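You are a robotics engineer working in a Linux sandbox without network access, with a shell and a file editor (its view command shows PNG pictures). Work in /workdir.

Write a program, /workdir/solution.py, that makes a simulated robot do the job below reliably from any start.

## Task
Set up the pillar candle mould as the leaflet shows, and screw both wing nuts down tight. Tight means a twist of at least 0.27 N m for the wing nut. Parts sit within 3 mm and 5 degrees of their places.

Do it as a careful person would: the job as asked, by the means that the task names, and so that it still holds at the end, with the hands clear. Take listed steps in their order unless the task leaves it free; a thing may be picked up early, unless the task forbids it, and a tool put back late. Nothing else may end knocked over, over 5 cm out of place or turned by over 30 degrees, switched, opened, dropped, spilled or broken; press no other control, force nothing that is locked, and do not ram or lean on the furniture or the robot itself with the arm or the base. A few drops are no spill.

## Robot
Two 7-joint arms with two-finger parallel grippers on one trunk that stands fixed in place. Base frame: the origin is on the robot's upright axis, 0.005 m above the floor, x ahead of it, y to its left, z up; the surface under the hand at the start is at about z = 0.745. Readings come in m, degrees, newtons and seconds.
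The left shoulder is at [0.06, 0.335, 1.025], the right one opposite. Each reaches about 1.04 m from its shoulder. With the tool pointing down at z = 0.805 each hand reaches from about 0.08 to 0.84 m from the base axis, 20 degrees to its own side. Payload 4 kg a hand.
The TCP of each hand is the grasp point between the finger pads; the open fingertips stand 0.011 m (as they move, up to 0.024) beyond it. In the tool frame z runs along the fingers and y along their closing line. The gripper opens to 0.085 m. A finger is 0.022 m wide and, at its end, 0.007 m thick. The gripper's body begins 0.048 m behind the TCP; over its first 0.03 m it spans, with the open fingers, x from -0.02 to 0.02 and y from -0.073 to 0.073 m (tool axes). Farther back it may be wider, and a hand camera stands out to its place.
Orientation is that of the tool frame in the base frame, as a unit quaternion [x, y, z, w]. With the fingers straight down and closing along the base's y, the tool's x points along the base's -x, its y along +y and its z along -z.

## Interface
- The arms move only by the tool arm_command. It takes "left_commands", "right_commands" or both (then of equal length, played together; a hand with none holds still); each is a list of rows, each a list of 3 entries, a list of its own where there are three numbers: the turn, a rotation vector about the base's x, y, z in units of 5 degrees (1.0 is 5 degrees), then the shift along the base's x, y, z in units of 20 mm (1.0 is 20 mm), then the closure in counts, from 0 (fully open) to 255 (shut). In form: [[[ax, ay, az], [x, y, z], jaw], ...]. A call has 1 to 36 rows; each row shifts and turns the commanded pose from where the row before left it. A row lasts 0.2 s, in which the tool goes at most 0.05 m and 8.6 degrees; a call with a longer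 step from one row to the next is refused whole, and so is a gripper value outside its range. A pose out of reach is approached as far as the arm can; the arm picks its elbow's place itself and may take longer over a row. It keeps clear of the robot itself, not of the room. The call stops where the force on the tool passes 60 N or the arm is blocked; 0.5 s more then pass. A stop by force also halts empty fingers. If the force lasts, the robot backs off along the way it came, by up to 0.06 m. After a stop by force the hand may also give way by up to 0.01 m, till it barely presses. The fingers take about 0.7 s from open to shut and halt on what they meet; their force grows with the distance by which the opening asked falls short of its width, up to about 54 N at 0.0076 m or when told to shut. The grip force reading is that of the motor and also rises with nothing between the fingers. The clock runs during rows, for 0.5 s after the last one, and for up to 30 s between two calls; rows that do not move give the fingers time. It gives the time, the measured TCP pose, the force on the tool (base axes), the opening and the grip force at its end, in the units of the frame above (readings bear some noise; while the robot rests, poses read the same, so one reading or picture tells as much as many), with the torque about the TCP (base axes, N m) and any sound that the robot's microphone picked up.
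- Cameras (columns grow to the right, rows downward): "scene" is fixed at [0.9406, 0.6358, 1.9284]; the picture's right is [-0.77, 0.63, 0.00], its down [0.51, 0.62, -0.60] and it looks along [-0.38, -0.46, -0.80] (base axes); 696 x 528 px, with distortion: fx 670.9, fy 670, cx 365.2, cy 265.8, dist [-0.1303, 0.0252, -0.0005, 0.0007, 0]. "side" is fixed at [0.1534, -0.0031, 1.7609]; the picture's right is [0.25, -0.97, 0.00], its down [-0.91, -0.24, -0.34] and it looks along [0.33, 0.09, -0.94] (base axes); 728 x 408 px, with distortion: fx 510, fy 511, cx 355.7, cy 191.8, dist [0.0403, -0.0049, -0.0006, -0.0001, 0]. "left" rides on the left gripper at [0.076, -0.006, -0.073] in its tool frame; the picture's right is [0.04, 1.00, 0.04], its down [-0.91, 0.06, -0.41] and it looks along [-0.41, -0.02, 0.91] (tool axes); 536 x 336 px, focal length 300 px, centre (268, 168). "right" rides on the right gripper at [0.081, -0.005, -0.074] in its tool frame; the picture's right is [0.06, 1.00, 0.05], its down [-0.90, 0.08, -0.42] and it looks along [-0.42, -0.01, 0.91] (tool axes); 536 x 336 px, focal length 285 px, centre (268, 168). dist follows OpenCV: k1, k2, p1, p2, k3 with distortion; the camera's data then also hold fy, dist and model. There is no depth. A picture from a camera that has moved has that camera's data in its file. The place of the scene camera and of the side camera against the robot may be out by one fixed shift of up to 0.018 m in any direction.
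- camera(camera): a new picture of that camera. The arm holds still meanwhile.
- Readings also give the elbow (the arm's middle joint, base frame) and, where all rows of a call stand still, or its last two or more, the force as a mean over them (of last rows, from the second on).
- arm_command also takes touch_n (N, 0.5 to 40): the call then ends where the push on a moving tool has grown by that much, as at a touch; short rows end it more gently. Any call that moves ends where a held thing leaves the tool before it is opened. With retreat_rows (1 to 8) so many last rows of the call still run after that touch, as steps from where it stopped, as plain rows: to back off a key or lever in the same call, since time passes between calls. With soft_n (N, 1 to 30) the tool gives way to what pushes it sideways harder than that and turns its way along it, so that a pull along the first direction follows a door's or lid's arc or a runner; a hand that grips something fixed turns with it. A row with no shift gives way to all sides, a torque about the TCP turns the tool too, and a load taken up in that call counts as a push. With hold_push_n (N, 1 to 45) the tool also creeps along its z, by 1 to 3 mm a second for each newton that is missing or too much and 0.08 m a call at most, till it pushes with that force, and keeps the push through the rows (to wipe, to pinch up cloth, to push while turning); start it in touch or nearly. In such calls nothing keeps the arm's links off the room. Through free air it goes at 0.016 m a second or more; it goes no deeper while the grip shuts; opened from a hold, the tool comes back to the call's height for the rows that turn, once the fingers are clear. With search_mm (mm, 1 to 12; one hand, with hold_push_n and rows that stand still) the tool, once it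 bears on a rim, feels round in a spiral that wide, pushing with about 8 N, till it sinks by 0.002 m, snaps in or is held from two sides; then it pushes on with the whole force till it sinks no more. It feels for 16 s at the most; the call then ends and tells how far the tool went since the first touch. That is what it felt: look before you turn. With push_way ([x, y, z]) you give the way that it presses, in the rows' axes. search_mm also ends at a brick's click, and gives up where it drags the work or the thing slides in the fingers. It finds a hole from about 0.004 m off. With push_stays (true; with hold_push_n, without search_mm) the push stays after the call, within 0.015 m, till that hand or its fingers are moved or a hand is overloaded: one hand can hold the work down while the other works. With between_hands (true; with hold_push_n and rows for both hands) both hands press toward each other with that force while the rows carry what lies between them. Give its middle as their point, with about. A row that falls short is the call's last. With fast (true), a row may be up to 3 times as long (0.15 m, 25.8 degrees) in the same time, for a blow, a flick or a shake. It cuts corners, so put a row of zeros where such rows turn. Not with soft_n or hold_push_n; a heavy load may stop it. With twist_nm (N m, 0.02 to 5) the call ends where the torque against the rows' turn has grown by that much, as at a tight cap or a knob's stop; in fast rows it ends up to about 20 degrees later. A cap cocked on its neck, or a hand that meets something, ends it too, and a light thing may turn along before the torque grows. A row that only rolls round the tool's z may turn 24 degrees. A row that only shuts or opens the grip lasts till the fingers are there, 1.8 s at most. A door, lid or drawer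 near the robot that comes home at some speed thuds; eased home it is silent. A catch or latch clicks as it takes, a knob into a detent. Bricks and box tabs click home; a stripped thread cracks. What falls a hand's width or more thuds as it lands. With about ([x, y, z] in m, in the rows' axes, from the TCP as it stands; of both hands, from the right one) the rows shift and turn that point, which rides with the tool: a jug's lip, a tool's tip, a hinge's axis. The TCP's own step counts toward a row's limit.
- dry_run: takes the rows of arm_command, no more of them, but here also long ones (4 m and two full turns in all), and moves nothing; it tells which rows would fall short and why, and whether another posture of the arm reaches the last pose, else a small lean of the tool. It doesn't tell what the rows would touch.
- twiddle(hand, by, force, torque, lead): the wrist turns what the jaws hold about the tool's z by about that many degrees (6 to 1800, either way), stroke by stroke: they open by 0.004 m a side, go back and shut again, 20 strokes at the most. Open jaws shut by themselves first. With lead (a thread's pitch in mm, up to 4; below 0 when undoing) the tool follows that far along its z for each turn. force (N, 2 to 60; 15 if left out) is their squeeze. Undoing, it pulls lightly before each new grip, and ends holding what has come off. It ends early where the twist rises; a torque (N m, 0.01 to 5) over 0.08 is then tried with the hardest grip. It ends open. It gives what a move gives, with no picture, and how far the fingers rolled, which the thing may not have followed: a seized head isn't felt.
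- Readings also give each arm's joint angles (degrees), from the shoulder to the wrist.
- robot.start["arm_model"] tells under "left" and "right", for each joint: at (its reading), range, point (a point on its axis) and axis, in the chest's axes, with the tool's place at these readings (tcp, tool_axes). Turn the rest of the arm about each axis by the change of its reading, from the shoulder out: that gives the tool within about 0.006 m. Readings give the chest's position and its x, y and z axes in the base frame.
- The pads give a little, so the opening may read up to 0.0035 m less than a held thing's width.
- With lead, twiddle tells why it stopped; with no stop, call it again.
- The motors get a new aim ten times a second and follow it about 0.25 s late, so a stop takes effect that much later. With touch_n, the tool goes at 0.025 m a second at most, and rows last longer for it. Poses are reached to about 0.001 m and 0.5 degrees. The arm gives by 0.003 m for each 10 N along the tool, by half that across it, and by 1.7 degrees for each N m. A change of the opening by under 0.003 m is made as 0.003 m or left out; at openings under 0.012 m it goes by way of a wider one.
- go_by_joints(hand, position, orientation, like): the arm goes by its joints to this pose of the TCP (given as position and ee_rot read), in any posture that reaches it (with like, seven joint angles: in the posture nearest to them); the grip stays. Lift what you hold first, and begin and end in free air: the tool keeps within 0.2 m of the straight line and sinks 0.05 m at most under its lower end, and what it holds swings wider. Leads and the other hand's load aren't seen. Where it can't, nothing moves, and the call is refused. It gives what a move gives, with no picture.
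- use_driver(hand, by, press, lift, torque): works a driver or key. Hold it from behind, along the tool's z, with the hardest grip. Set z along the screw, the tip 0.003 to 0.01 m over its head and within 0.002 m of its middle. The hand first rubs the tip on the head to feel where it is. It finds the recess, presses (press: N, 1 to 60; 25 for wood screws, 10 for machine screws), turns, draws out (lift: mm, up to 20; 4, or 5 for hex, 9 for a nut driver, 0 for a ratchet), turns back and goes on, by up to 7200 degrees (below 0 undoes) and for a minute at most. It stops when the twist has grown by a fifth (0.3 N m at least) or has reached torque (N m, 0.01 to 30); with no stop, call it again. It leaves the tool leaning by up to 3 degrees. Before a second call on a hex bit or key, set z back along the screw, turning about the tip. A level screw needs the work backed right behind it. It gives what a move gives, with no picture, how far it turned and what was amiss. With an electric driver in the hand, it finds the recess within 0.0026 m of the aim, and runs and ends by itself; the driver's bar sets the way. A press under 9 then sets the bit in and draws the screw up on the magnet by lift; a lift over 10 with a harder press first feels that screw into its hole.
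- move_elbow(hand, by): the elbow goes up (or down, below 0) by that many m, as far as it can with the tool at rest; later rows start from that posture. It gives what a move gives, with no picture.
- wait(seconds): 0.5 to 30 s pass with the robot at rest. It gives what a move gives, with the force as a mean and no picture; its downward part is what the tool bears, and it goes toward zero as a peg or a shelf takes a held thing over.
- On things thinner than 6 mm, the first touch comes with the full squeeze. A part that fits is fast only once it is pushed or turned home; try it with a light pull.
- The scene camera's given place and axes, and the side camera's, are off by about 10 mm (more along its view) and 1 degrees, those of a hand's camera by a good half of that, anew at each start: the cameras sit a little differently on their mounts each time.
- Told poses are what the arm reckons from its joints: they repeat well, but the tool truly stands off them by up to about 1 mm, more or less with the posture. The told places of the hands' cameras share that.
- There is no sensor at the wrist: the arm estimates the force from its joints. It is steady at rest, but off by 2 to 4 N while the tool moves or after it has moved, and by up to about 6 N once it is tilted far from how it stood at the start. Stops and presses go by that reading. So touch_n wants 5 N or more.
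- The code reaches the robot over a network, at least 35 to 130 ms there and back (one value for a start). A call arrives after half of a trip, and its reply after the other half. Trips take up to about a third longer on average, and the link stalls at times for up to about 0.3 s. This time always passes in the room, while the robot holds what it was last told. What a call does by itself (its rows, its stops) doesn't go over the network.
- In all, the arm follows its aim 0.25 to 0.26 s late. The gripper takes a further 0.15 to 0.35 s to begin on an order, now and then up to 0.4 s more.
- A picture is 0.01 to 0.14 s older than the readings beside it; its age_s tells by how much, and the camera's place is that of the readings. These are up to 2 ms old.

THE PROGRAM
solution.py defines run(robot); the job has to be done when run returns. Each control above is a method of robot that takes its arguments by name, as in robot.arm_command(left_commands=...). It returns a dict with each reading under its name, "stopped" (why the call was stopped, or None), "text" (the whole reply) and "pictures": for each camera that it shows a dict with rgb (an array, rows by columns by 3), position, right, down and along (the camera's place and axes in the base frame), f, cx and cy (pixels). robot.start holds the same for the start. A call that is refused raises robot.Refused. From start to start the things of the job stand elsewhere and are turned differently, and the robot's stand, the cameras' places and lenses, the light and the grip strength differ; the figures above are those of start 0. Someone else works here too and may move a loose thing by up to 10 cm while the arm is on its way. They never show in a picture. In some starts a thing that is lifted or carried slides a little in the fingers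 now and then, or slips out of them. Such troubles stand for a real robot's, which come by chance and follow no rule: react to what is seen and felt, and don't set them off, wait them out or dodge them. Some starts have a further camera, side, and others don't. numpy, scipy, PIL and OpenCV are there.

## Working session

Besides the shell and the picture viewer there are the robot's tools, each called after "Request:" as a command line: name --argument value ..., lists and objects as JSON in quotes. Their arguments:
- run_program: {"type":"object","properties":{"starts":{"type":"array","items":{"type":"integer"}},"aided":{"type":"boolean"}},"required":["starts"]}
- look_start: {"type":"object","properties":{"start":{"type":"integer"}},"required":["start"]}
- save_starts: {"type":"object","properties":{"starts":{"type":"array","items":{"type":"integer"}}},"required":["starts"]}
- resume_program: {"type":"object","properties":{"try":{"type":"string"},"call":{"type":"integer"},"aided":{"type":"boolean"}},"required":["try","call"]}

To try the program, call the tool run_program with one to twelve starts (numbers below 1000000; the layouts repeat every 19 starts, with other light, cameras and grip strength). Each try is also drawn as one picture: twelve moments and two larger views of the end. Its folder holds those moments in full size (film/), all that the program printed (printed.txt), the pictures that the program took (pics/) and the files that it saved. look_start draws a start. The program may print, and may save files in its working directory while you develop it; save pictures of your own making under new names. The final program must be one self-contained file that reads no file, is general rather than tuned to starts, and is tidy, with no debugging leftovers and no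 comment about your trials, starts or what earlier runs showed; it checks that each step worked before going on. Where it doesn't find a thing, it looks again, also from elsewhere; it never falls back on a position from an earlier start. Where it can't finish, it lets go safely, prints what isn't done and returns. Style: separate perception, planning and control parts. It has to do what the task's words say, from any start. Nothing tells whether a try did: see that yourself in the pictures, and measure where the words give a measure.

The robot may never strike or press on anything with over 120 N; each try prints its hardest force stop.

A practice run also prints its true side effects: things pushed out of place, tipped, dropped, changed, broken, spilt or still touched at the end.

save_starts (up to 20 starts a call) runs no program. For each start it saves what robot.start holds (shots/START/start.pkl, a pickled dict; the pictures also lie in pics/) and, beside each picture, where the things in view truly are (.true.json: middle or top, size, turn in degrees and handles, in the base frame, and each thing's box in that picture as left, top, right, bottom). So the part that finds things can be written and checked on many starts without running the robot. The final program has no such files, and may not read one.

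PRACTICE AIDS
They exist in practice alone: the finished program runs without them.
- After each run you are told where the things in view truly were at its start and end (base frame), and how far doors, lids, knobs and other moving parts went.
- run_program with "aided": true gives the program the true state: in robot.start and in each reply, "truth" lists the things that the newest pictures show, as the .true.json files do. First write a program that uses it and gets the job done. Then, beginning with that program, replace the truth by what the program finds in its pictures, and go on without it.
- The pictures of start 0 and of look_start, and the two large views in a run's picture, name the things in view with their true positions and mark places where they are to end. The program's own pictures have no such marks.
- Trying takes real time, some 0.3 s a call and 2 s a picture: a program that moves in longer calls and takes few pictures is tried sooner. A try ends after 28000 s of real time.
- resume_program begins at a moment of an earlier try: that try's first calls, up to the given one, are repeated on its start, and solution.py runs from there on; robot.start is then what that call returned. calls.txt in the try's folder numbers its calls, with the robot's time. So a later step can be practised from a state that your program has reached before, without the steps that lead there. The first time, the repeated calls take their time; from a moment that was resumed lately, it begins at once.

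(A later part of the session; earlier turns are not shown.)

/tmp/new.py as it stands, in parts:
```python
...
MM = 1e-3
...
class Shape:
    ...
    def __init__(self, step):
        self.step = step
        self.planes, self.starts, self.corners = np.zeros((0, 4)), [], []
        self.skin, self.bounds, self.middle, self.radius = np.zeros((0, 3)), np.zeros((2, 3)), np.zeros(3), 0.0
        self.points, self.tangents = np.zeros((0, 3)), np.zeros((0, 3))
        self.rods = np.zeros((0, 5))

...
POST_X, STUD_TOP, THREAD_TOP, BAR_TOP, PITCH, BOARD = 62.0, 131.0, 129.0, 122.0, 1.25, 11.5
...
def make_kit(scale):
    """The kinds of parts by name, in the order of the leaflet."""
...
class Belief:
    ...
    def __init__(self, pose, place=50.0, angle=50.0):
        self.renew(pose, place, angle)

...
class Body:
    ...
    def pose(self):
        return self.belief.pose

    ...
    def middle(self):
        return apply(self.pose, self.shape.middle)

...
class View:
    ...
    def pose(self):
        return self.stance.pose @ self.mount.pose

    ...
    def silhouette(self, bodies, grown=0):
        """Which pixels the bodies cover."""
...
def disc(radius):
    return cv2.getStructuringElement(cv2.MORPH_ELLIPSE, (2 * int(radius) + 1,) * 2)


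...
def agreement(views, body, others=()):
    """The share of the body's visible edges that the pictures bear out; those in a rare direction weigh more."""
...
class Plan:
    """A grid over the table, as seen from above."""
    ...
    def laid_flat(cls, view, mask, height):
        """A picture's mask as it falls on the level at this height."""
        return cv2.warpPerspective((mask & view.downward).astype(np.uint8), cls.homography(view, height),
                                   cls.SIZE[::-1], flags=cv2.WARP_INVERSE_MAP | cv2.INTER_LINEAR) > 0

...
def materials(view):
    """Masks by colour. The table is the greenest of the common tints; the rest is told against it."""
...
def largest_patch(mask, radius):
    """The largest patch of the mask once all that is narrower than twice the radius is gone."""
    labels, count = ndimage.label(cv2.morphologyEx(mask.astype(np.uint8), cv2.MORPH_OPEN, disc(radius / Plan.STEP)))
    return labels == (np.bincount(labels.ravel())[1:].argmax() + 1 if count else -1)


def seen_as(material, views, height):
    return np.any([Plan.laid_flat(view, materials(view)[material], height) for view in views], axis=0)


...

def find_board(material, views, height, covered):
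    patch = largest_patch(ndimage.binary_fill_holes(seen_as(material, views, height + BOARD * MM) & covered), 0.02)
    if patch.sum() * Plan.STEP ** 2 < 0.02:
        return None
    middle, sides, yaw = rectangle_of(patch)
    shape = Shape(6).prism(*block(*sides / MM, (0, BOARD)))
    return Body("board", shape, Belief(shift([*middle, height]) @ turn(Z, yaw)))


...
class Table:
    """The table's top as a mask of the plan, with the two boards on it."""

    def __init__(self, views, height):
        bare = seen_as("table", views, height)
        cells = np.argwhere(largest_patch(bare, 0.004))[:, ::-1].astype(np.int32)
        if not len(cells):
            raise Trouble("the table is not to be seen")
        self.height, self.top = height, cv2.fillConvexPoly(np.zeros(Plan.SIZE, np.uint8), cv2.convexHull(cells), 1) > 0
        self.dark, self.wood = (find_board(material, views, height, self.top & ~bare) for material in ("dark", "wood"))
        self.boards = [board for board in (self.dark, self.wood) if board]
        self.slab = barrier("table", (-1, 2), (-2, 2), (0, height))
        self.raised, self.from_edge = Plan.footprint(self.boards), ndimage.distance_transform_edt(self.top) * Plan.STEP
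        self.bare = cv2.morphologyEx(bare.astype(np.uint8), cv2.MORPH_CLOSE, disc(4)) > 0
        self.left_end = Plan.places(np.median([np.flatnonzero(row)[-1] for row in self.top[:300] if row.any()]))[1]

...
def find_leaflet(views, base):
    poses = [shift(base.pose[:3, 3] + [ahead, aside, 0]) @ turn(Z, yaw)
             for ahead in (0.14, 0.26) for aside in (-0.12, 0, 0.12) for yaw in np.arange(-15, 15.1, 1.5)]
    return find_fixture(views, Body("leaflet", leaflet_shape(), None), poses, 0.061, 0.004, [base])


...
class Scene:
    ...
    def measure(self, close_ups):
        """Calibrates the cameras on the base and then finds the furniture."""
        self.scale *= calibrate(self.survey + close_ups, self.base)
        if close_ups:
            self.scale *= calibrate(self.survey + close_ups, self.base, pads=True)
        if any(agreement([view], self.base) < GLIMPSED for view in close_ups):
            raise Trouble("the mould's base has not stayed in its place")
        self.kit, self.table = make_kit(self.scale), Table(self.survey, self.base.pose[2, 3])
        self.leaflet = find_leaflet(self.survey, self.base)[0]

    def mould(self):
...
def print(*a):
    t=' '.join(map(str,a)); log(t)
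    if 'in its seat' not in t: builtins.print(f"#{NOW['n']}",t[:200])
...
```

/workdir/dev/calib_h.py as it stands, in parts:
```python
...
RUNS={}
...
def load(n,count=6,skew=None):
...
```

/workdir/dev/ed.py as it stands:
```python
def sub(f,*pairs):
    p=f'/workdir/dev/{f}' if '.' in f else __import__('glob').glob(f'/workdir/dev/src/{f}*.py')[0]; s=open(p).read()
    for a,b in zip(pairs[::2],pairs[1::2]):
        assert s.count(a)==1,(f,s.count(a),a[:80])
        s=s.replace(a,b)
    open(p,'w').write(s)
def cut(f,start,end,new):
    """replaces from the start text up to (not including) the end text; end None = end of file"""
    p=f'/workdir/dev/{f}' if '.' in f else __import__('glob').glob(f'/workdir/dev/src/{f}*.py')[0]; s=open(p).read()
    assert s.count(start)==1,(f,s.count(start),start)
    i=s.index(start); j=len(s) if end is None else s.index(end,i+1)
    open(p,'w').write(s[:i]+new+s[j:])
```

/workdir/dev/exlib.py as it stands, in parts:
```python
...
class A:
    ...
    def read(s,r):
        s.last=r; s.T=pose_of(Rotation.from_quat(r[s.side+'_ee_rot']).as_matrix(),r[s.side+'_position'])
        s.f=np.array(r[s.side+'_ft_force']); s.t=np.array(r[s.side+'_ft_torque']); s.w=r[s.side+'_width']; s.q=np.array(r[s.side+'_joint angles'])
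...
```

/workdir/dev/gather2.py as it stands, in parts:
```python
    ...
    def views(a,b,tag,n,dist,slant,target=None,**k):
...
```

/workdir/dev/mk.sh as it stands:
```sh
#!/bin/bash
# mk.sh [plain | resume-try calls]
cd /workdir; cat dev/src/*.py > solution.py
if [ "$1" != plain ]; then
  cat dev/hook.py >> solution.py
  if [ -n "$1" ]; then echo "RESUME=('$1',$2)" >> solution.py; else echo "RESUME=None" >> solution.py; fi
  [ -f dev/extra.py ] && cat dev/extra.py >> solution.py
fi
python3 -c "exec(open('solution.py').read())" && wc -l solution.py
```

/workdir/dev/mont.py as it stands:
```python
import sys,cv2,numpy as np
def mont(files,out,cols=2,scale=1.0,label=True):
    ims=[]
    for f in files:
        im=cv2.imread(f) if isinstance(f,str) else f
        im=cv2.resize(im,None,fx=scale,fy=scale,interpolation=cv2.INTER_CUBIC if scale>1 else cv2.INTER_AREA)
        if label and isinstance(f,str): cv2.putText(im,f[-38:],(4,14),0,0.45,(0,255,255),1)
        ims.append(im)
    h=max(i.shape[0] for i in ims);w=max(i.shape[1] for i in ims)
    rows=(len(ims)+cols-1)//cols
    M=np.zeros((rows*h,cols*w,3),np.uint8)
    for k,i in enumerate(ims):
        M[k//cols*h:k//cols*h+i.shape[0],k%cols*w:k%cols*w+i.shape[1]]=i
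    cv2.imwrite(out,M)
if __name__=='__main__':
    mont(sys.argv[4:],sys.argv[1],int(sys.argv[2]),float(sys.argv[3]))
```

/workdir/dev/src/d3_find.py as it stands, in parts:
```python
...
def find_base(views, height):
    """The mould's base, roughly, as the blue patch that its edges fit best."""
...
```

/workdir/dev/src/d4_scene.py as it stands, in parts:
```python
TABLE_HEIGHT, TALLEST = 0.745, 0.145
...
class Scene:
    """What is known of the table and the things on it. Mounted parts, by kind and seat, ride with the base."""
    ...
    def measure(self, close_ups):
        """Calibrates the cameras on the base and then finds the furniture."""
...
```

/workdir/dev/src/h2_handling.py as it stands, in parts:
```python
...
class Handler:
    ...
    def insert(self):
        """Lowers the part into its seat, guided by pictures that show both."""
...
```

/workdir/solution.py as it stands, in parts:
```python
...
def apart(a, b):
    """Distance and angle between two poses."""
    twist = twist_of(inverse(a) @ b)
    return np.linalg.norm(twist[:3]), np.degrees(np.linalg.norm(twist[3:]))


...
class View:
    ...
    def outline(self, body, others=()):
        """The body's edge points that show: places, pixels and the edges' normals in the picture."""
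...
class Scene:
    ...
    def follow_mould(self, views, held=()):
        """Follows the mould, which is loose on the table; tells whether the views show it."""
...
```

View /workdir/view/m1.png

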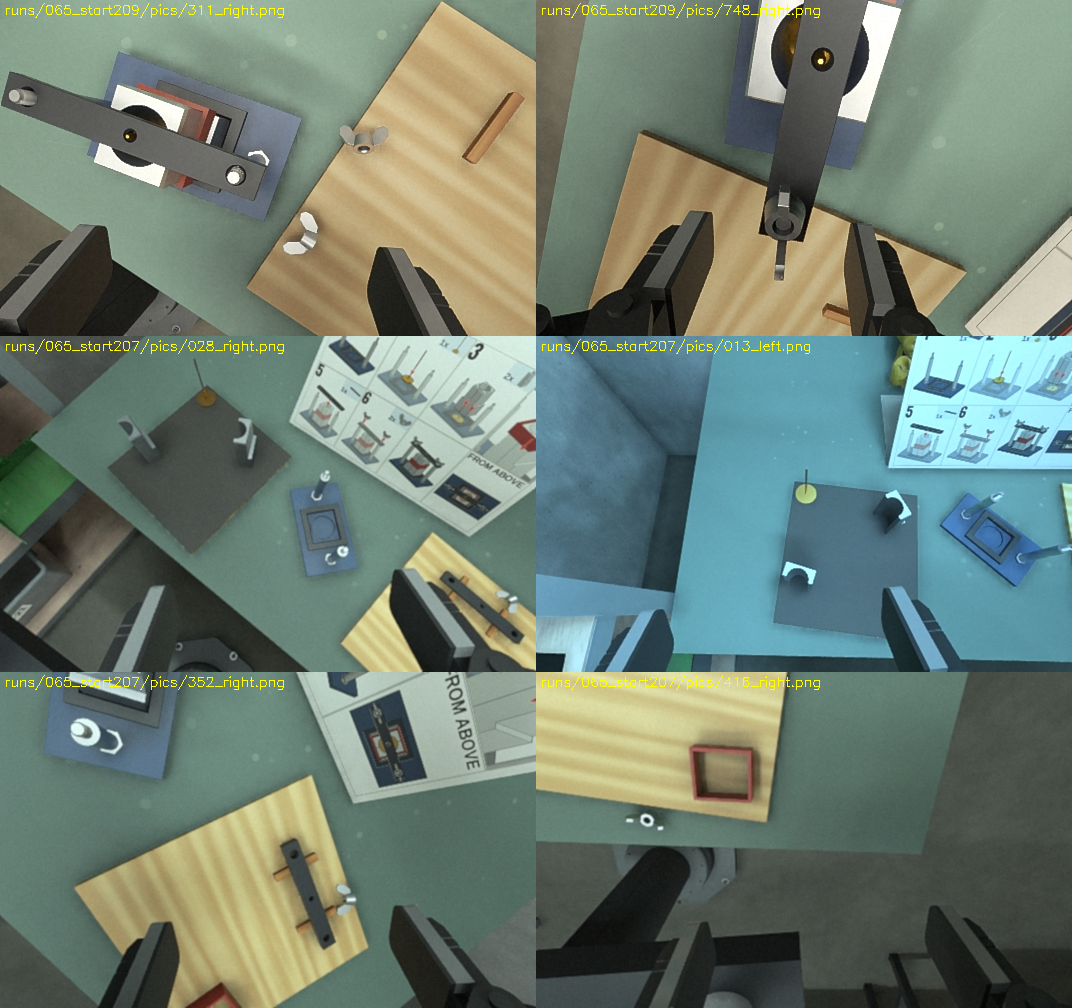

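```bash
cd /workdir && cat dev/src/d3_find.py; sed -n 95,130p dev/src/h1_crew.py; cat dev/furnbench.py; cat dev/pics.py | head -40
```

```text
LEVEL = (0.03, 0.03, 30)


def scan(views, model, poses, reach, step, others=()):
    """Slides the model over the level about each pose; gives the support and place for each, best first."""
    offsets = lattice(reach, step) @ np.eye(2, 3)
    support, counts = np.zeros((len(poses), len(offsets))), np.full(len(poses), 8)
    for view in views:
        eye, lens, free = view.pose[:3, 3], view.lens, unknown_pixels(view, tuple(others), 0)
        slides = (lens @ offsets.T).astype(np.float32)[..., None]
        for i, pose in enumerate(poses):
            points, tangents = model.shape.sketch_from((eye - pose[:3, 3]) @ pose[:3, :3])
            rays, leads = lens @ (apply(pose, points) - eye).T, lens @ pose[:3, :3] @ tangents.T
            pixels = rays[:2] / np.maximum(rays[2], MM)
            along = leads[:2] - pixels * leads[2]
            shown = view.frames(pixels.T) & (np.hypot(*along) > 0.3 * view.focal)
            shown[shown] = free[pixels[1, shown].astype(int), pixels[0, shown].astype(int)]
            u, v, depth = rays[:, None, shown].astype(np.float32) + slides
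            support[i] += edge_support(view, u / depth, v / depth, np.c_[-along[1], along[0]][shown])
            counts[i] += shown.sum()
    results = [(row.max() / count, shift(offsets[row.argmax()]) @ pose)
               for row, count, pose in zip(support, counts, poses)]
    return sorted(results, key=lambda result: -result[0])


@lru_cache(maxsize=24)
def unknown_pixels(view, known, margin):
    return ~view.silhouette(known, margin) & ~view.silhouette([view.fingers], 6)


def find_base(views, height):
    """The mould's base, roughly, as the blue patch that its edges fit best."""
    model, found = Body("base", base_shape(), None), []
    for view in views:
        blue = cv2.morphologyEx(seen_as("blue", [view], height).astype(np.uint8), cv2.MORPH_CLOSE, disc(8))
        _, _, sizes, middles = cv2.connectedComponentsWithStats(cv2.morphologyEx(blue, cv2.MORPH_OPEN, disc(15)))
        for middle in middles[1:][sizes[1:, cv2.CC_STAT_AREA] * Plan.STEP ** 2 > 0.008]:
            place = np.r_[Plan.places(middle[::-1]), height]
            poses = [shift(place + (place - view.pose[:3, 3]) * farther) @ turn(Z, yaw)
                     for farther in (0, 0.06) for yaw in range(0, 180, 4)]
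            base = model.at(scan([view], model, poses, 0.036, 0.003)[0][1], 50, LEVEL)
            fit([(view, base)], [base.belief], reaches=(5, 3, 2))
            found.append((agreement([view], base), base))
    merit, base = max(found, key=lambda pair: pair[0], default=(0, None))
    return base if merit > 0.45 else None


def makes_out(view, base):
    """Whether the view taken by itself clearly shows the base near its supposed place."""
    alone = base.at(base.pose, 30, 2)
    fit([(view, alone)], [alone.belief], reaches=(40, 10, 6, 3, 2))
    return agreement([view], alone) > 0.55


def calibrate(views, base, pads=False):
    """Fits the cameras' mounts and the base's pose and size to the views; gives the factor of the size."""
    views = [view for view in views if len(view.outline(base)[0]) > 100]
    clear, mounts = [view for view in views if makes_out(view, base)], list({view.mount: None for view in views})
    if len(clear) < 2:
        raise Trouble("too few pictures show the mould's base")
    free = [base.belief, *mounts]
    growth = fit([(view, base) for view in clear], free, reaches=(40, 20, 10, 6, 4), sized=base)
    sightings = [(view, base) for view in views] + [(view, view.fingers) for view in views if pads]
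    growth *= fit(sightings, free + [view.stance for view in views], reaches=(7, 5, 3, 2, 2), sized=base)
    if agreement(clear, base) < 0.55 or any(abs(mount.drift() / mount.doubt()).max() > 5 for mount in mounts):
        raise Trouble("the pictures of the mould's base do not agree")
    return growth


def find_fixture(views, model, poses, reach, step, others):
    """A thing that stands level within reach of one of the poses, and how well the pictures bear it out."""
    body = model.at(scan(views, model, poses, reach, step, others)[0][1], (50, 50, 0.5), LEVEL)
    fit([(view, body) for view in views], [body.belief], others, reaches=(6, 4, 3, 2))
    return body, agreement(views, body, others)


def find_leaflet(views, base):
    poses = [shift(base.pose[:3, 3] + [ahead, aside, 0]) @ turn(Z, yaw)
             for ahead in (0.14, 0.26) for aside in (-0.12, 0, 0.12) for yaw in np.arange(-15, 15.1, 1.5)]
    return find_fixture(views, Body("leaflet", leaflet_shape(), None), poses, 0.061, 0.004, [base])


def find_sticks(views, board, others):
    sides, found = np.ptp(board.shape.bounds, axis=0)[:2] / MM, []
    for quarter in range(4):
        model = Body("sticks", sticks_shape(*np.roll(sides, quarter)), None)
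        found.append(find_fixture(views, model, [board.pose @ turn(Z, 90 * quarter)], 6.1 * MM, MM, others))
    return max(found, key=lambda result: result[1])


def plain_pixels(view, area, leeway):
    """The pixels whose colour is like most of those in the area."""
    colours = tints(view)[area][::5]
    if len(colours) < 30:
        return area
    usual = abs(colours - np.median(colours, axis=0)) < [0.08, 0.08, 0.3]
    colours = colours[usual.all(axis=1)] if usual.all(axis=1).sum() > 10 else colours
    off = tints(view) - colours.mean(axis=0)
    return (off @ np.linalg.inv(np.cov(colours.T) + np.diag(leeway) ** 2) * off).sum(axis=2) < 16


@lru_cache(maxsize=12)
def oddities(view, table):
    """The pixels over the table that have neither its colour nor that of a board in their place."""
    clear = ~view.silhouette([view.fingers], 6)
    odd = clear & table.seen_in(view)
    bare = odd & ~view.silhouette(table.boards, 4)
    odd &= ~plain_pixels(view, bare & materials(view)["table"], (0.01, 0.01, 0.07))
    for board in table.boards:
        whole = view.silhouette([board], 4)
        inner = cv2.erode(whole.astype(np.uint8), disc(12)) > 0
        odd &= ~(whole & plain_pixels(view, inner & clear, (0.012, 0.012, 0.06)))
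    return cv2.morphologyEx(odd.astype(np.uint8), cv2.MORPH_OPEN, disc(1)) > 0


def unexplained(views, table, above, known):
    """The cells of the plan over which, so far above the table, most views show something unknown."""
    odd, seen = np.zeros(Plan.SIZE), np.zeros(Plan.SIZE)
    for view in views:
        unknown = unknown_pixels(view, tuple(known), 3)
        flat = Plan.laid_flat(view, oddities(view, table) & unknown, table.height + above).astype(np.uint8)
        near = cv2.dilate(cv2.morphologyEx(flat, cv2.MORPH_OPEN, disc(2)), disc((6 * MM + above / 2) / Plan.STEP)) > 0
        odd += near
        seen += near | Plan.laid_flat(view, unknown, table.height + above)
    return odd > 0.55 * seen


def overlap(views, body, table, others):
    """How well the body's silhouette matches what is odd at and about it, from 0 to 1."""
    both = either = 0
    for view in views:
        free = unknown_pixels(view, tuple(other for other in others if other is not body), 3)
        margin = min(30, 0.015 * view.focal / view.project(body.middle)[1])
        own, odd = view.silhouette([body]) & free, oddities(view, table) & view.silhouette([body], margin) & free
        both, either = both + (own & odd).sum(), either + (own | odd).sum()
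    return both / (either + 20)


def unhidden(views, body, others):
    """The share of the body's edges that the other bodies leave in sight."""
    shown, whole = (sum(len(view.outline(body, hiding)[0]) for view in views) for hiding in (others, ()))
    return shown / (whole + 10)


def plausible(views, body, table, others):
    """Whether the body rests on something and is neither mostly hidden, sunk into anything nor a known part."""
    solids = [table.slab, *table.boards, *others]
    return (unhidden(views, body, others) > 0.35 and touches(body.shape, body.pose, solids, 6 * MM)
            and not touches(body.shape, body.pose, solids, -5 * MM)
            and all(np.linalg.norm(body.middle - other.middle) > 6 * MM for other in others if other.kind == body.kind))


def merit(views, body, table, others):
    """How surely the body is there, from 0 to 1."""
    evidence = 0.7 * agreement(views, body, others) + 0.3 * overlap(views, body, table, others)
    return evidence if plausible(views, body, table, others) else evidence / 2


def search(kind, lie, views, table, others, region, ledges=()):
    """Candidates for a part that lies this way with its heart over the region of the plan, as (merit, body).

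    With ledges, which are heights, it is sought on the mould's base rather than on the table or a board.
    """
    tile, model, heart, rough = 0.04, kind.body(None), apply(kind.resting(lie), kind.shape.heart), []
    rest, above = shift(-heart * [1, 1, 0]) @ kind.resting(lie), heart[2] + BOARD * MM / 2
    known = [body for body in others if not (ledges and body.kind == "base")]
    places = Plan.places(np.argwhere(region & unexplained(views, table, above, known)))
    radius = np.linalg.norm(apply(rest, kind.shape.skin)[:, :2], axis=1).max()
    period = min([apart(same, np.eye(4))[1] for same in kind.symmetries[1:]
                  if tilt_of(rest @ same @ inverse(rest)) < 1], default=360)
    for place in np.unique(np.round(places / tile), axis=0) * tile:
        middle = np.r_[place, table.height + above]
        near = sorted((view for view in views if view.shows(middle + ring(tile / 2, 0, 4), [view.fingers]).all()),
                      key=lambda view: np.linalg.norm(view.pose[:3, 3] - middle))[:2]
        grounds = ledges or {table.ground(middle + corner) for corner in ring(tile * 0.7, 0, 8)}
        for ground in grounds if near else ():
            poses = [shift([*place, ground]) @ turn(Z, yaw) @ rest
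                     for yaw in np.arange(0, period, np.degrees(6 * MM / radius))]
            rough += scan(near, model, poses, tile / 2 + MM, 2.5 * MM, known)[:1]
    found = []
    for _, pose in sorted(rough, key=lambda result: -result[0])[:12]:
        body = kind.body(pose, (20, 20, 3), 15)
        fit([(view, body) for view in views], [body.belief], others, reaches=(5, 3, 2, 2))
        found.append((merit(views, body, table, others), body))
    return found


        raise NoWay("no camera can get there")

    def look_over(self, target, count, distance=0.33, slant=20, arms=None):
        """Pictures of a place from several sides, taken from over all that may stand there."""
        views = []
        for _ in range(count):
            views.append(self.look_at(target, distance, slant, views, arms, TALLEST, asides=(0,)))
        return views

    def get_bearings(self):
        """Finds the base and the furniture and calibrates both cameras, if need be from other postures."""
        for swing_by in (0, 10, -10, 5):
            try:
                return self._measure(self.survey(swing_by))
            except Trouble as trouble:
                print(f"Setback: {trouble}.")
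                self.use(None)
                for arm in self.arms:
                    arm.mount.pose = arm.mount.prior
        raise Trouble("the mould's base can't be located")

    def _measure(self, views):
        base = find_base(views, TABLE_HEIGHT)
        if not base:
            raise Trouble("the mould's base is not to be seen")
        self.scene = scene = Scene(views, base)
        left, right = self.arms
        right.kinematics.elbow_room = 0.2
        left.kinematics.elbow_room = np.clip(scene.table.left_end - 0.075 - left.kinematics.shoulder[1], 0.055, 0.2)
        scene.measure([view for arm in (right, left) for view in self.look_over(base.middle, 4, 0.23, 30, [arm])])
        return scene


exec(open('/workdir/dev/calib_h.py').read())
out=[]
for n in list(RUNS)[int(sys.argv[1])::2]:
    views,M=load(n,6); s=Scene(views,find_base(views,TABLE_HEIGHT))
    out.append((n,agreement(views,s.leaflet,[s.base]),*s.leaflet.pose[:2,3]/MM,s.table.left_end/MM,len(s.table.boards),*np.ravel(sorted((b.middle[1]/MM,b.middle[0]/MM,b.shape.radius/MM) for b in (s.table.boards*2)[:2])),s.table.top.sum()*Plan.STEP**2))
pickle.dump(out,open(f'/tmp/furn{sys.argv[1]}.pkl','wb'))
"""pics.py RUN t0 t1 out [cols scale]: the program's pictures between two robot times"""
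import glob,json,os,sys,cv2
sys.path.insert(0,'/workdir/dev'); from mont import mont
r=f'/workdir/runs/{sys.argv[1]}'; calls=[l.split() for l in open(r+'/calls.txt') if 'camera' in l]
pics=[f for f in sorted(glob.glob(r+'/pics/*.png'),key=lambda f:int(os.path.basename(f).split('_')[0])) if '/000_' not in f]; ims=[]
for c,f in zip(calls,pics):
    if float(sys.argv[2])<=float(c[1])<=float(sys.argv[3]):
        im=cv2.imread(f); cv2.putText(im,f'{os.path.basename(f)[:-4]} #{c[0]} {c[1]}s',(6,24),0,.8,(0,255,255),2); ims.append(im)
print(len(ims)); mont(ims,sys.argv[4],int(sys.argv[5]),float(sys.argv[6]))
```

```bash
cd /workdir && cat dev/calib_h.py; sed -n 1,60p dev/src/h1_crew.py | grep -n "def survey" -A28; ls runs | sed 's/.*start//' | sort -n | uniq | wc -l
```

```text
import sys,glob,pickle,json,time,os,shutil,re
sys.modules['sol']=type(sys)('sol'); G=sys.modules['sol'].__dict__
exec(compile(open(os.environ.get('SOL','/workdir/solution.py')).read(),'sol','exec'),G); globals().update({k:v for k,v in G.items() if not k.startswith('__') and k!='print'})
os.makedirs('/tmp/ov',exist_ok=True); G['OUT']='/tmp/ov'
NOM={k:m.prior for k,m in pickle.load(open('/tmp/s143.pkl','rb'))[1].items()}
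RUNS={}
for d in sorted(glob.glob('/workdir/runs/*_start*')):
    if os.path.exists(d+'/pics/009_left.png') and os.path.exists(d+'/pics/002_right.png') and len(glob.glob(d+'/pics/*.png'))>22 and int(os.path.basename(d)[:3])>=22: RUNS[int(d.split('start')[1])]=d
def load(n,count=6,skew=None):
    M={k:Belief(v,7,.7) for k,v in NOM.items()}; out=[]
    for f in sorted((f for f in glob.glob(RUNS[n]+'/pics/*t.json') if int(os.path.basename(f).split('_')[0])>2),key=lambda f:int(os.path.basename(f).split('_')[0]))[:count]:
        p=json.load(open(f)); p['rgb']=cv2.imread(f[:-4]+'png')[...,::-1].copy(); side=f.split('_')[-1][:-5]
        if skew:
            c=camera_pose(p)@skew[side]; p.update(position=c[:3,3],right=c[:3,0],down=c[:3,1],along=c[:3,2])
        out.append(View(p,M[side],0.085))
    return out,M
16:    def survey(self, swing_by):
17-        """Pictures of the whole table from high up."""
18-        views = []
19-        for arm in self.arms:
20-            self.take_posture(arm, PARKED)
21-        for arm in self.arms:
22-            for joints in SURVEY:
23-                self.take_posture(arm, np.add(joints, [swing_by, 0, 0, 0, 0, 0, 3 * swing_by]))
24-                views.append(arm.look())
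25-            self.take_posture(arm, PARKED)
26-        return views
27-
28-    def rise(self, arm, above):
29-        """Lifts the tool to this height over the table, or as near to it as the arm reaches."""
30-        for lift in np.arange(self.scene.table.height + above - arm.aim[2, 3], 0.005, -0.02):
31-            goal = within_reach(arm.kinematics, shift(Z * lift) @ arm.aim)
32-            if goal is not None:
33-                arm.line(goal, 0.03)
34-                arm.aim = arm.pose
35-                return
36-
37-    def park(self, arm):
38-        self.rise(arm, 0.29)
39-        self.take_posture(arm, PARKED)
40-
41-    def use(self, arm):
42-        """Parks the arm that is out, unless it is this one."""
43-        if self.active not in (None, arm):
44-            self.park(self.active)
175
```

```bash
cd /workdir && cat > /tmp/t207.py <<'E'
exec(open('/workdir/dev/calib_h.py').read())
sys.path.insert(0,'/workdir/dev'); from mont import mont
np.set_printoptions(precision=1,suppress=True)
n=int(sys.argv[1]); views,M=load(n,14); s=Scene(views[:6],find_base(views[:6],TABLE_HEIGHT)); s.measure(views[6:])
print(len(RUNS),'base',s.base.middle/MM,'scale',s.scale,'leaf',s.leaflet.pose[:3,3]/MM,'top',s.table.top.sum()*Plan.STEP**2)
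for b in (s.table.dark,s.table.wood): print(b and (b.middle/MM,np.ptp(b.shape.bounds,axis=0)/MM))
ims=[]
for v in views[:6]:
    m=materials(v); im=np.ascontiguousarray(v.rgb[...,::-1]).copy()
    for k,c in (('table',(0,255,0)),('blue',(255,0,0)),('dark',(255,0,255)),('wood',(0,0,255))): im[m[k]]=im[m[k]]*0.6+np.array(c)*0.4
    ims.append(im)
mont(ims,'/workdir/view/m1.png',3,0.7)
E
python3 /tmp/t207.py 207
```

```text
175 base [627.1 -60.1 819.4] scale 0.9974770358946663 leaf [777.7 -99.1 754.4] top 0.7278439999999999
(array([617.2, 218.8, 760.3]), array([278. , 254. ,  11.5]))
(array([ 875.8, -101.4,  760.3]), array([195. , 407. ,  11.5]))
```

View /workdir/view/m1.png

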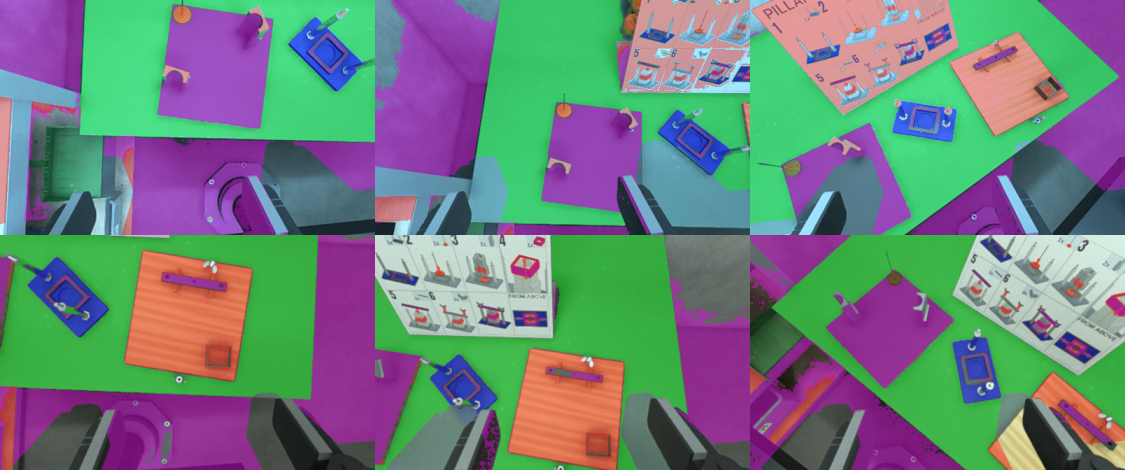

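```bash
cd /workdir && grep -n "def silhouette" -A16 dev/src/d1_fit.py; cat > /tmp/e.py <<'E'
import sys; sys.path.insert(0,'/workdir/dev')
from ed import *
sub('d2','''def seen_as(material, views, height):
    return np.any([Plan.laid_flat(view, materials(view)[material], height) for view in views], axis=0)
''','''def seen_as(material, views, height, but=()):
    """The cells of the level at this height where a view shows the material, other than on the given bodies."""
    return np.any([Plan.laid_flat(view, materials(view)[material] & ~view.silhouette(but), height) for view in views],
                  axis=0)
''','''def find_board(material, views, height, covered):
    patch = largest_patch(ndimage.binary_fill_holes(seen_as(material, views, height + BOARD * MM) & covered), 0.02)
''','''def find_board(cells, height):
    patch = largest_patch(ndimage.binary_fill_holes(cells), 0.02)
''','def __init__(self, views, height):','def __init__(self, views, height, leaflet):',
'''        self.dark, self.wood = (find_board(material, views, height, self.top & ~bare) for material in ("dark", "wood"))
''','''        dark, wood = (seen_as(material, views, height + BOARD * MM, [leaflet]) for material in ("dark", "wood"))
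        self.dark, self.wood = (find_board(cells & self.top & ~bare, height) for cells in (dark, wood))
''')
sub('d4','''        self.kit, self.table = make_kit(self.scale), Table(self.survey, self.base.pose[2, 3])
        self.leaflet = find_leaflet(self.survey, self.base)[0]
''','''        self.kit, self.leaflet = make_kit(self.scale), find_leaflet(self.survey, self.base)[0]
        self.table = Table(self.survey, self.base.pose[2, 3], self.leaflet)
''')
E
python3 /tmp/e.py && cat dev/src/*.py > /tmp/new.py && cat > dev/boardbench.py <<'E'
exec(open('/workdir/dev/calib_h.py').read())
out=[]
for n in sorted(RUNS,reverse=True)[int(sys.argv[1])::2]:
    views,M=load(n,6)
    try: s=Scene(views,find_base(views,TABLE_HEIGHT))
    except Exception as e: print(n,repr(e)); continue
    t=s.table; bare=seen_as('table',views,t.height); row=dict(n=n,leaf=agreement(views,s.leaflet,[s.base]),leafxy=s.leaflet.pose[:2,3]/MM)
    for m,b in (('dark',t.dark),('wood',t.wood)):
        for tag,but in (('new',[s.leaflet]),('old',[])):
            mask=ndimage.binary_fill_holes(seen_as(m,views,t.height+BOARD*MM,but)&t.top&~bare)
            lab,c=ndimage.label(cv2.morphologyEx(mask.astype(np.uint8),cv2.MORPH_OPEN,disc(10))); row[m+tag]=(sorted(np.bincount(lab.ravel())[1:]*Plan.STEP**2,reverse=True)+[0,0])[:2]
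        row[m]=b and np.r_[b.middle[:2]/MM,np.sort(np.ptp(b.shape.bounds,axis=0)[:2])/MM]
    out.append(row); pickle.dump(out,open(f'/tmp/board{sys.argv[1]}.pkl','wb'))
E
export SOL=/tmp/new.py OMP_NUM_THREADS=1 OPENBLAS_NUM_THREADS=1; time (timeout 570 python3 dev/boardbench.py 0 & timeout 570 python3 dev/boardbench.py 1 & wait)
```

```text
107:    def silhouette(self, bodies, grown=0):
108-        """Which pixels the bodies cover."""
109-        mask = np.zeros(self.rgb.shape[:2], np.uint8)
110-        for body in bodies:
111-            for corners in body.shape.corners:
112-                pixels, depth = self.project(apply(self.pose_of(body), corners))
113-                if depth.min() > 0.01:
114-                    cv2.fillConvexPoly(mask, cv2.convexHull(np.round(pixels).astype(np.int32)), 1)
115-        return cv2.dilate(mask, disc(grown)) > 0
116-
117-    def outline(self, body, others=()):
118-        """The body's edge points that show: places, pixels and the edges' normals in the picture."""
119-        pose = self.pose_of(body)
120-        points, tangents = body.shape.edges_from(apply(inverse(pose), self.pose[:3, 3]))
121-        points, tangents = apply(pose, points), tangents @ pose[:3, :3].T
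122-        pixels, depth = self.project(points)
123-        along = self.project(points + tangents * 1e-4)[0] - pixels
real	2m2.827s
user	3m58.101s
sys	0m0.612s
```

```bash
cd /workdir && cat > /tmp/b.py <<'E'
import pickle,numpy as np
np.set_printoptions(precision=3,suppress=True,linewidth=200)
R=sum((pickle.load(open(f'/tmp/board{i}.pkl','rb')) for i in (0,1)),[]); print(len(R),'starts; leaflet agreement min',min(r['leaf'] for r in R))
for m in ('dark','wood','leafxy'):
    dev=[]
    for r in R:
        if r[m] is None: print(r['n'],m,'none'); continue
        med=np.median([q[m] for q in R if q['n']%19==r['n']%19 and q[m] is not None],axis=0); dev.append((abs(r[m]-med).max().round(1),r['n']))
    print(m,'largest deviations from the layout median (mm)',[(float(a),b) for a,b in sorted(dev)[-6:]])
for m in ('darkold','darknew','woodold','woodnew'): print(m,'rival/largest',sorted((round(float(r[m][1]/r[m][0]),2),r['n']) for r in R)[-6:])
print([r for r in R if r['n']==207][0]['wood'])
E
python3 /tmp/b.py
```

```text
175 starts; leaflet agreement min 0.4724498240439083
dark largest deviations from the layout median (mm) [(7.7, 191), (7.8, 139), (8.0, 163), (8.0, 203), (8.3, 114), (10.9, 24)]
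wood largest deviations from the layout median (mm) [(5.7, 181), (6.0, 203), (6.7, 139), (8.7, 191), (9.1, 114), (14.0, 163)]
leafxy largest deviations from the layout median (mm) [(6.0, 44), (7.4, 191), (8.3, 139), (8.8, 24), (10.9, 114), (11.3, 163)]
darkold rival/largest [(0.16, 114), (0.16, 135), (0.17, 55), (0.17, 192), (0.21, 95), (0.22, 154)]
darknew rival/largest [(0.09, 209), (0.1, 95), (0.1, 114), (0.1, 186), (0.14, 21), (0.17, 55)]
woodold rival/largest [(0.13, 143), (0.14, 86), (0.16, 200), (0.21, 181), (0.52, 129), (0.84, 207)]
woodnew rival/largest [(0.07, 143), (0.1, 29), (0.1, 124), (0.13, 86), (0.13, 200), (0.19, 181)]
[ 565.507 -339.447  264.     272.   ]
```

```bash
cd /workdir && dev/mk.sh plain && awk 'length>120' solution.py; cp solution.py dev/final_v8.py; cat > dev/basetrack.py <<'E'
exec(open('/workdir/dev/calib_h.py').read())
for n in map(int,sys.argv[1:]):
    views,M=load(n,999); s=Scene(views[:6],find_base(views[:6],TABLE_HEIGHT)); s.measure(views[6:14]); p0=s.base.pose; last=p0
    times=[l.split()[1] for l in open(RUNS[n]+'/calls.txt') if 'camera' in l][2:]; out=[]
    for v,t in list(zip(views,times))[14:]:
        if len(v.outline(s.base)[0])<150: continue
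        keep=s.base.pose
        if not s.follow_mould([v]) or agreement([v],s.base)<0.42: s.base.belief.pose=keep; continue
        d,a=apart(last,s.base.pose)
        if d>3*MM or a>2.5: last=s.base.pose; d,a=apart(p0,last); out.append(f'{float(t):.0f}s {d/MM:.0f}mm {a:.0f}deg')
    print(n,out)
E
OMP_NUM_THREADS=1 timeout 560 python3 dev/basetrack.py 201; grep -c . runs/065_start201/calls.txt; python3 dev/mont.py view/m1.png 3 0.6 $(ls runs/065_start201/film/*.png | tail -6)
```

```text
2557 solution.py
201 ['585s 3mm 1deg', '628s 8mm 2deg', '732s 13mm 1deg', '837s 16mm 0deg', '877s 20mm 1deg']
598
```

View /workdir/view/m1.png

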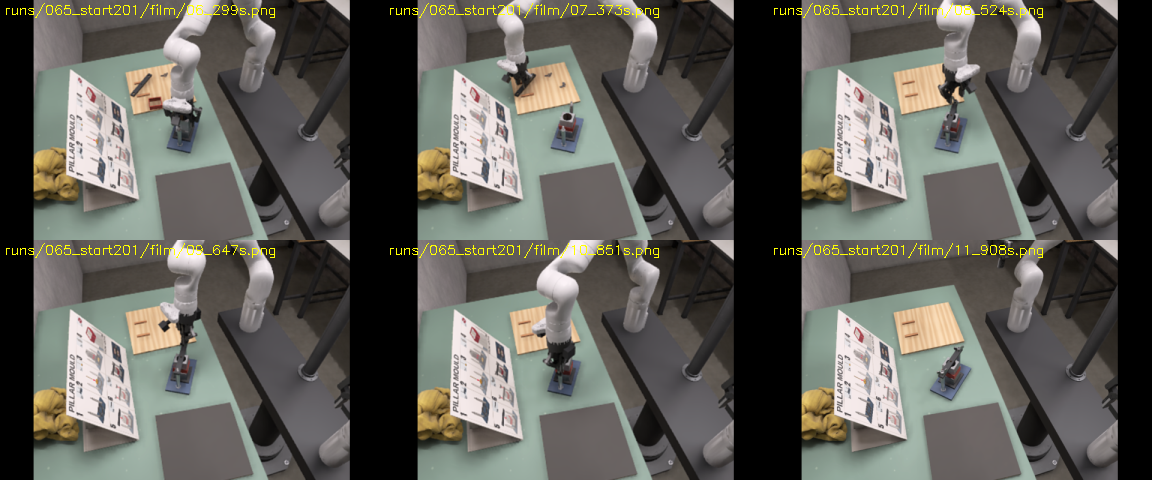

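```bash
cd /workdir && sed -n '/^STROKE_END/,$p' dev/src/h2_handling.py
```

```text
STROKE_END, ROLL_LIMIT = 90, 160
TIGHT, TWIST_NOISE = 0.27, 0.11


class Screwing:
    """Screws one wing nut down by half turns.

    The pads grip the wings' flat sides and the fingertips push on the hub, so that the loose base stays put.
    """

    def __init__(self, crew, arm, seat):
        self.crew, self.scene, self.kind, self.arm, self.seat = crew, crew.scene, crew.scene.kit["nut"], arm, seat
        mm = self.scene.scale * MM
        self.hold, self.opening = shift(Z * (13 * mm + fingertip(3 * mm))) @ DOWN, 39 * mm + 2 * GAP
        self.nut, self.lead = self.scene.base.pose @ self.scene.on_base["nut", seat], PITCH * mm / 360
        self.thread_left = min((THREAD_TOP - BAR_TOP) * mm, self.nut[2, 3] - self.scene.bar_top())
        self.idle_twists, self.seated = [TWIST_NOISE], False

    def finish(self):
        arm = self.arm
        if arm.opening == WIDE_OPEN:
            self.crew.use(arm)
            arm.set_opening(self.opening)
            self.crew.travel(arm, shift(Z * 0.025) @ self._wound_back() @ self.hold)
        for _ in range(26):
            self._grip()
            start = arm.roll
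            self.seated = self.seated or self._run_down()
            tight = self.seated and self._tighten()
            self.thread_left -= (arm.roll - start) * self.lead
            self._note_nut(shift(-Z * (arm.roll - start) * self.lead) @ self.nut @ turn(Z, start - arm.roll))
            arm.ease()
            arm.set_opening(self.opening)
            if tight:
                return
        raise Trouble("the wing nut does not get tight")

    def _note_nut(self, pose):
        self.nut = pose
        self.scene.mount(self.kind, self.seat, pose)

    def _wound_back(self):
        """Of the nut's two like poses the one that leaves the hand the longer stroke."""
        return min((self.nut @ same for same in self.kind.symmetries),
                   key=lambda nut: (self.arm.kinematics.roll_of(nut @ self.hold) + ROLL_LIMIT - 15) % 360)

    def _grip(self):
        """Turns the open fingers back, centres them on the nut by a picture and shuts them on its wings."""
        arm, scene, nut = self.arm, self.scene, self._wound_back()
        arm.spin(arm.kinematics.roll_of(nut @ self.hold) - arm.roll, 22.5)
        view = arm.look()
        scene.follow_mould([view])
        self.nut = scene.follow_nut(view, self.seat, nut)
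        for lift in (0, 2, 4):
            arm.aim = arm.pose
            arm.feel(shift(Z * lift * MM) @ self.nut @ self.hold)
            arm.set_opening(0)
            if MM < arm.width < 7 * MM:
                return
            arm.set_opening(self.opening)
        del scene.mounted["nut", self.seat]
        raise Lost("the wing nut is not on its stud", self.nut[:3, 3])

    def _run_down(self):
        """Turns the nut on by one stroke, slowly once it nears the bar; tells whether it met a twist."""
        arm = self.arm
        near = min(self.nut[2, 3] - self.scene.bar_top(), self.thread_left) < 2 * MM
        arm.press(FIRM_PUSH if near else LIGHT_PUSH)
        degrees = min(180, STROKE_END - arm.roll)
        if arm.spin(degrees, 6 if near else 20, degrees * self.lead, twist_nm=0.3):
            return True
        self.idle_twists.append(arm.torque[2])
        return False

    def _tighten(self):
        """Turns on in steps; tells whether the twist came to be over the one asked for beyond doubt.

        The steps get small once the twist is high, for from then on the base may turn along.
        """
        arm, twists, step = self.arm, [], 4
        arm.press(HARD_PUSH)
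        while self.seated and arm.roll < ROLL_LIMIT:
            arm.spin(step, 2)
            twists.append(arm.torque[2] - np.median(self.idle_twists))
            step = np.interp(np.mean(twists[-2:]), (0.2, 0.52), (4, 0.5))
            if any(np.mean(twists[-count:]) > TIGHT + 3 * TWIST_NOISE / np.sqrt(count)
                   for count in range(8, len(twists) + 1)):
                return True
            self.seated = len(twists) < 6 or np.mean(twists[-4:]) > 0.15
            if self.seated and len(twists) == 12:
                arm.press(8)
        return False
```

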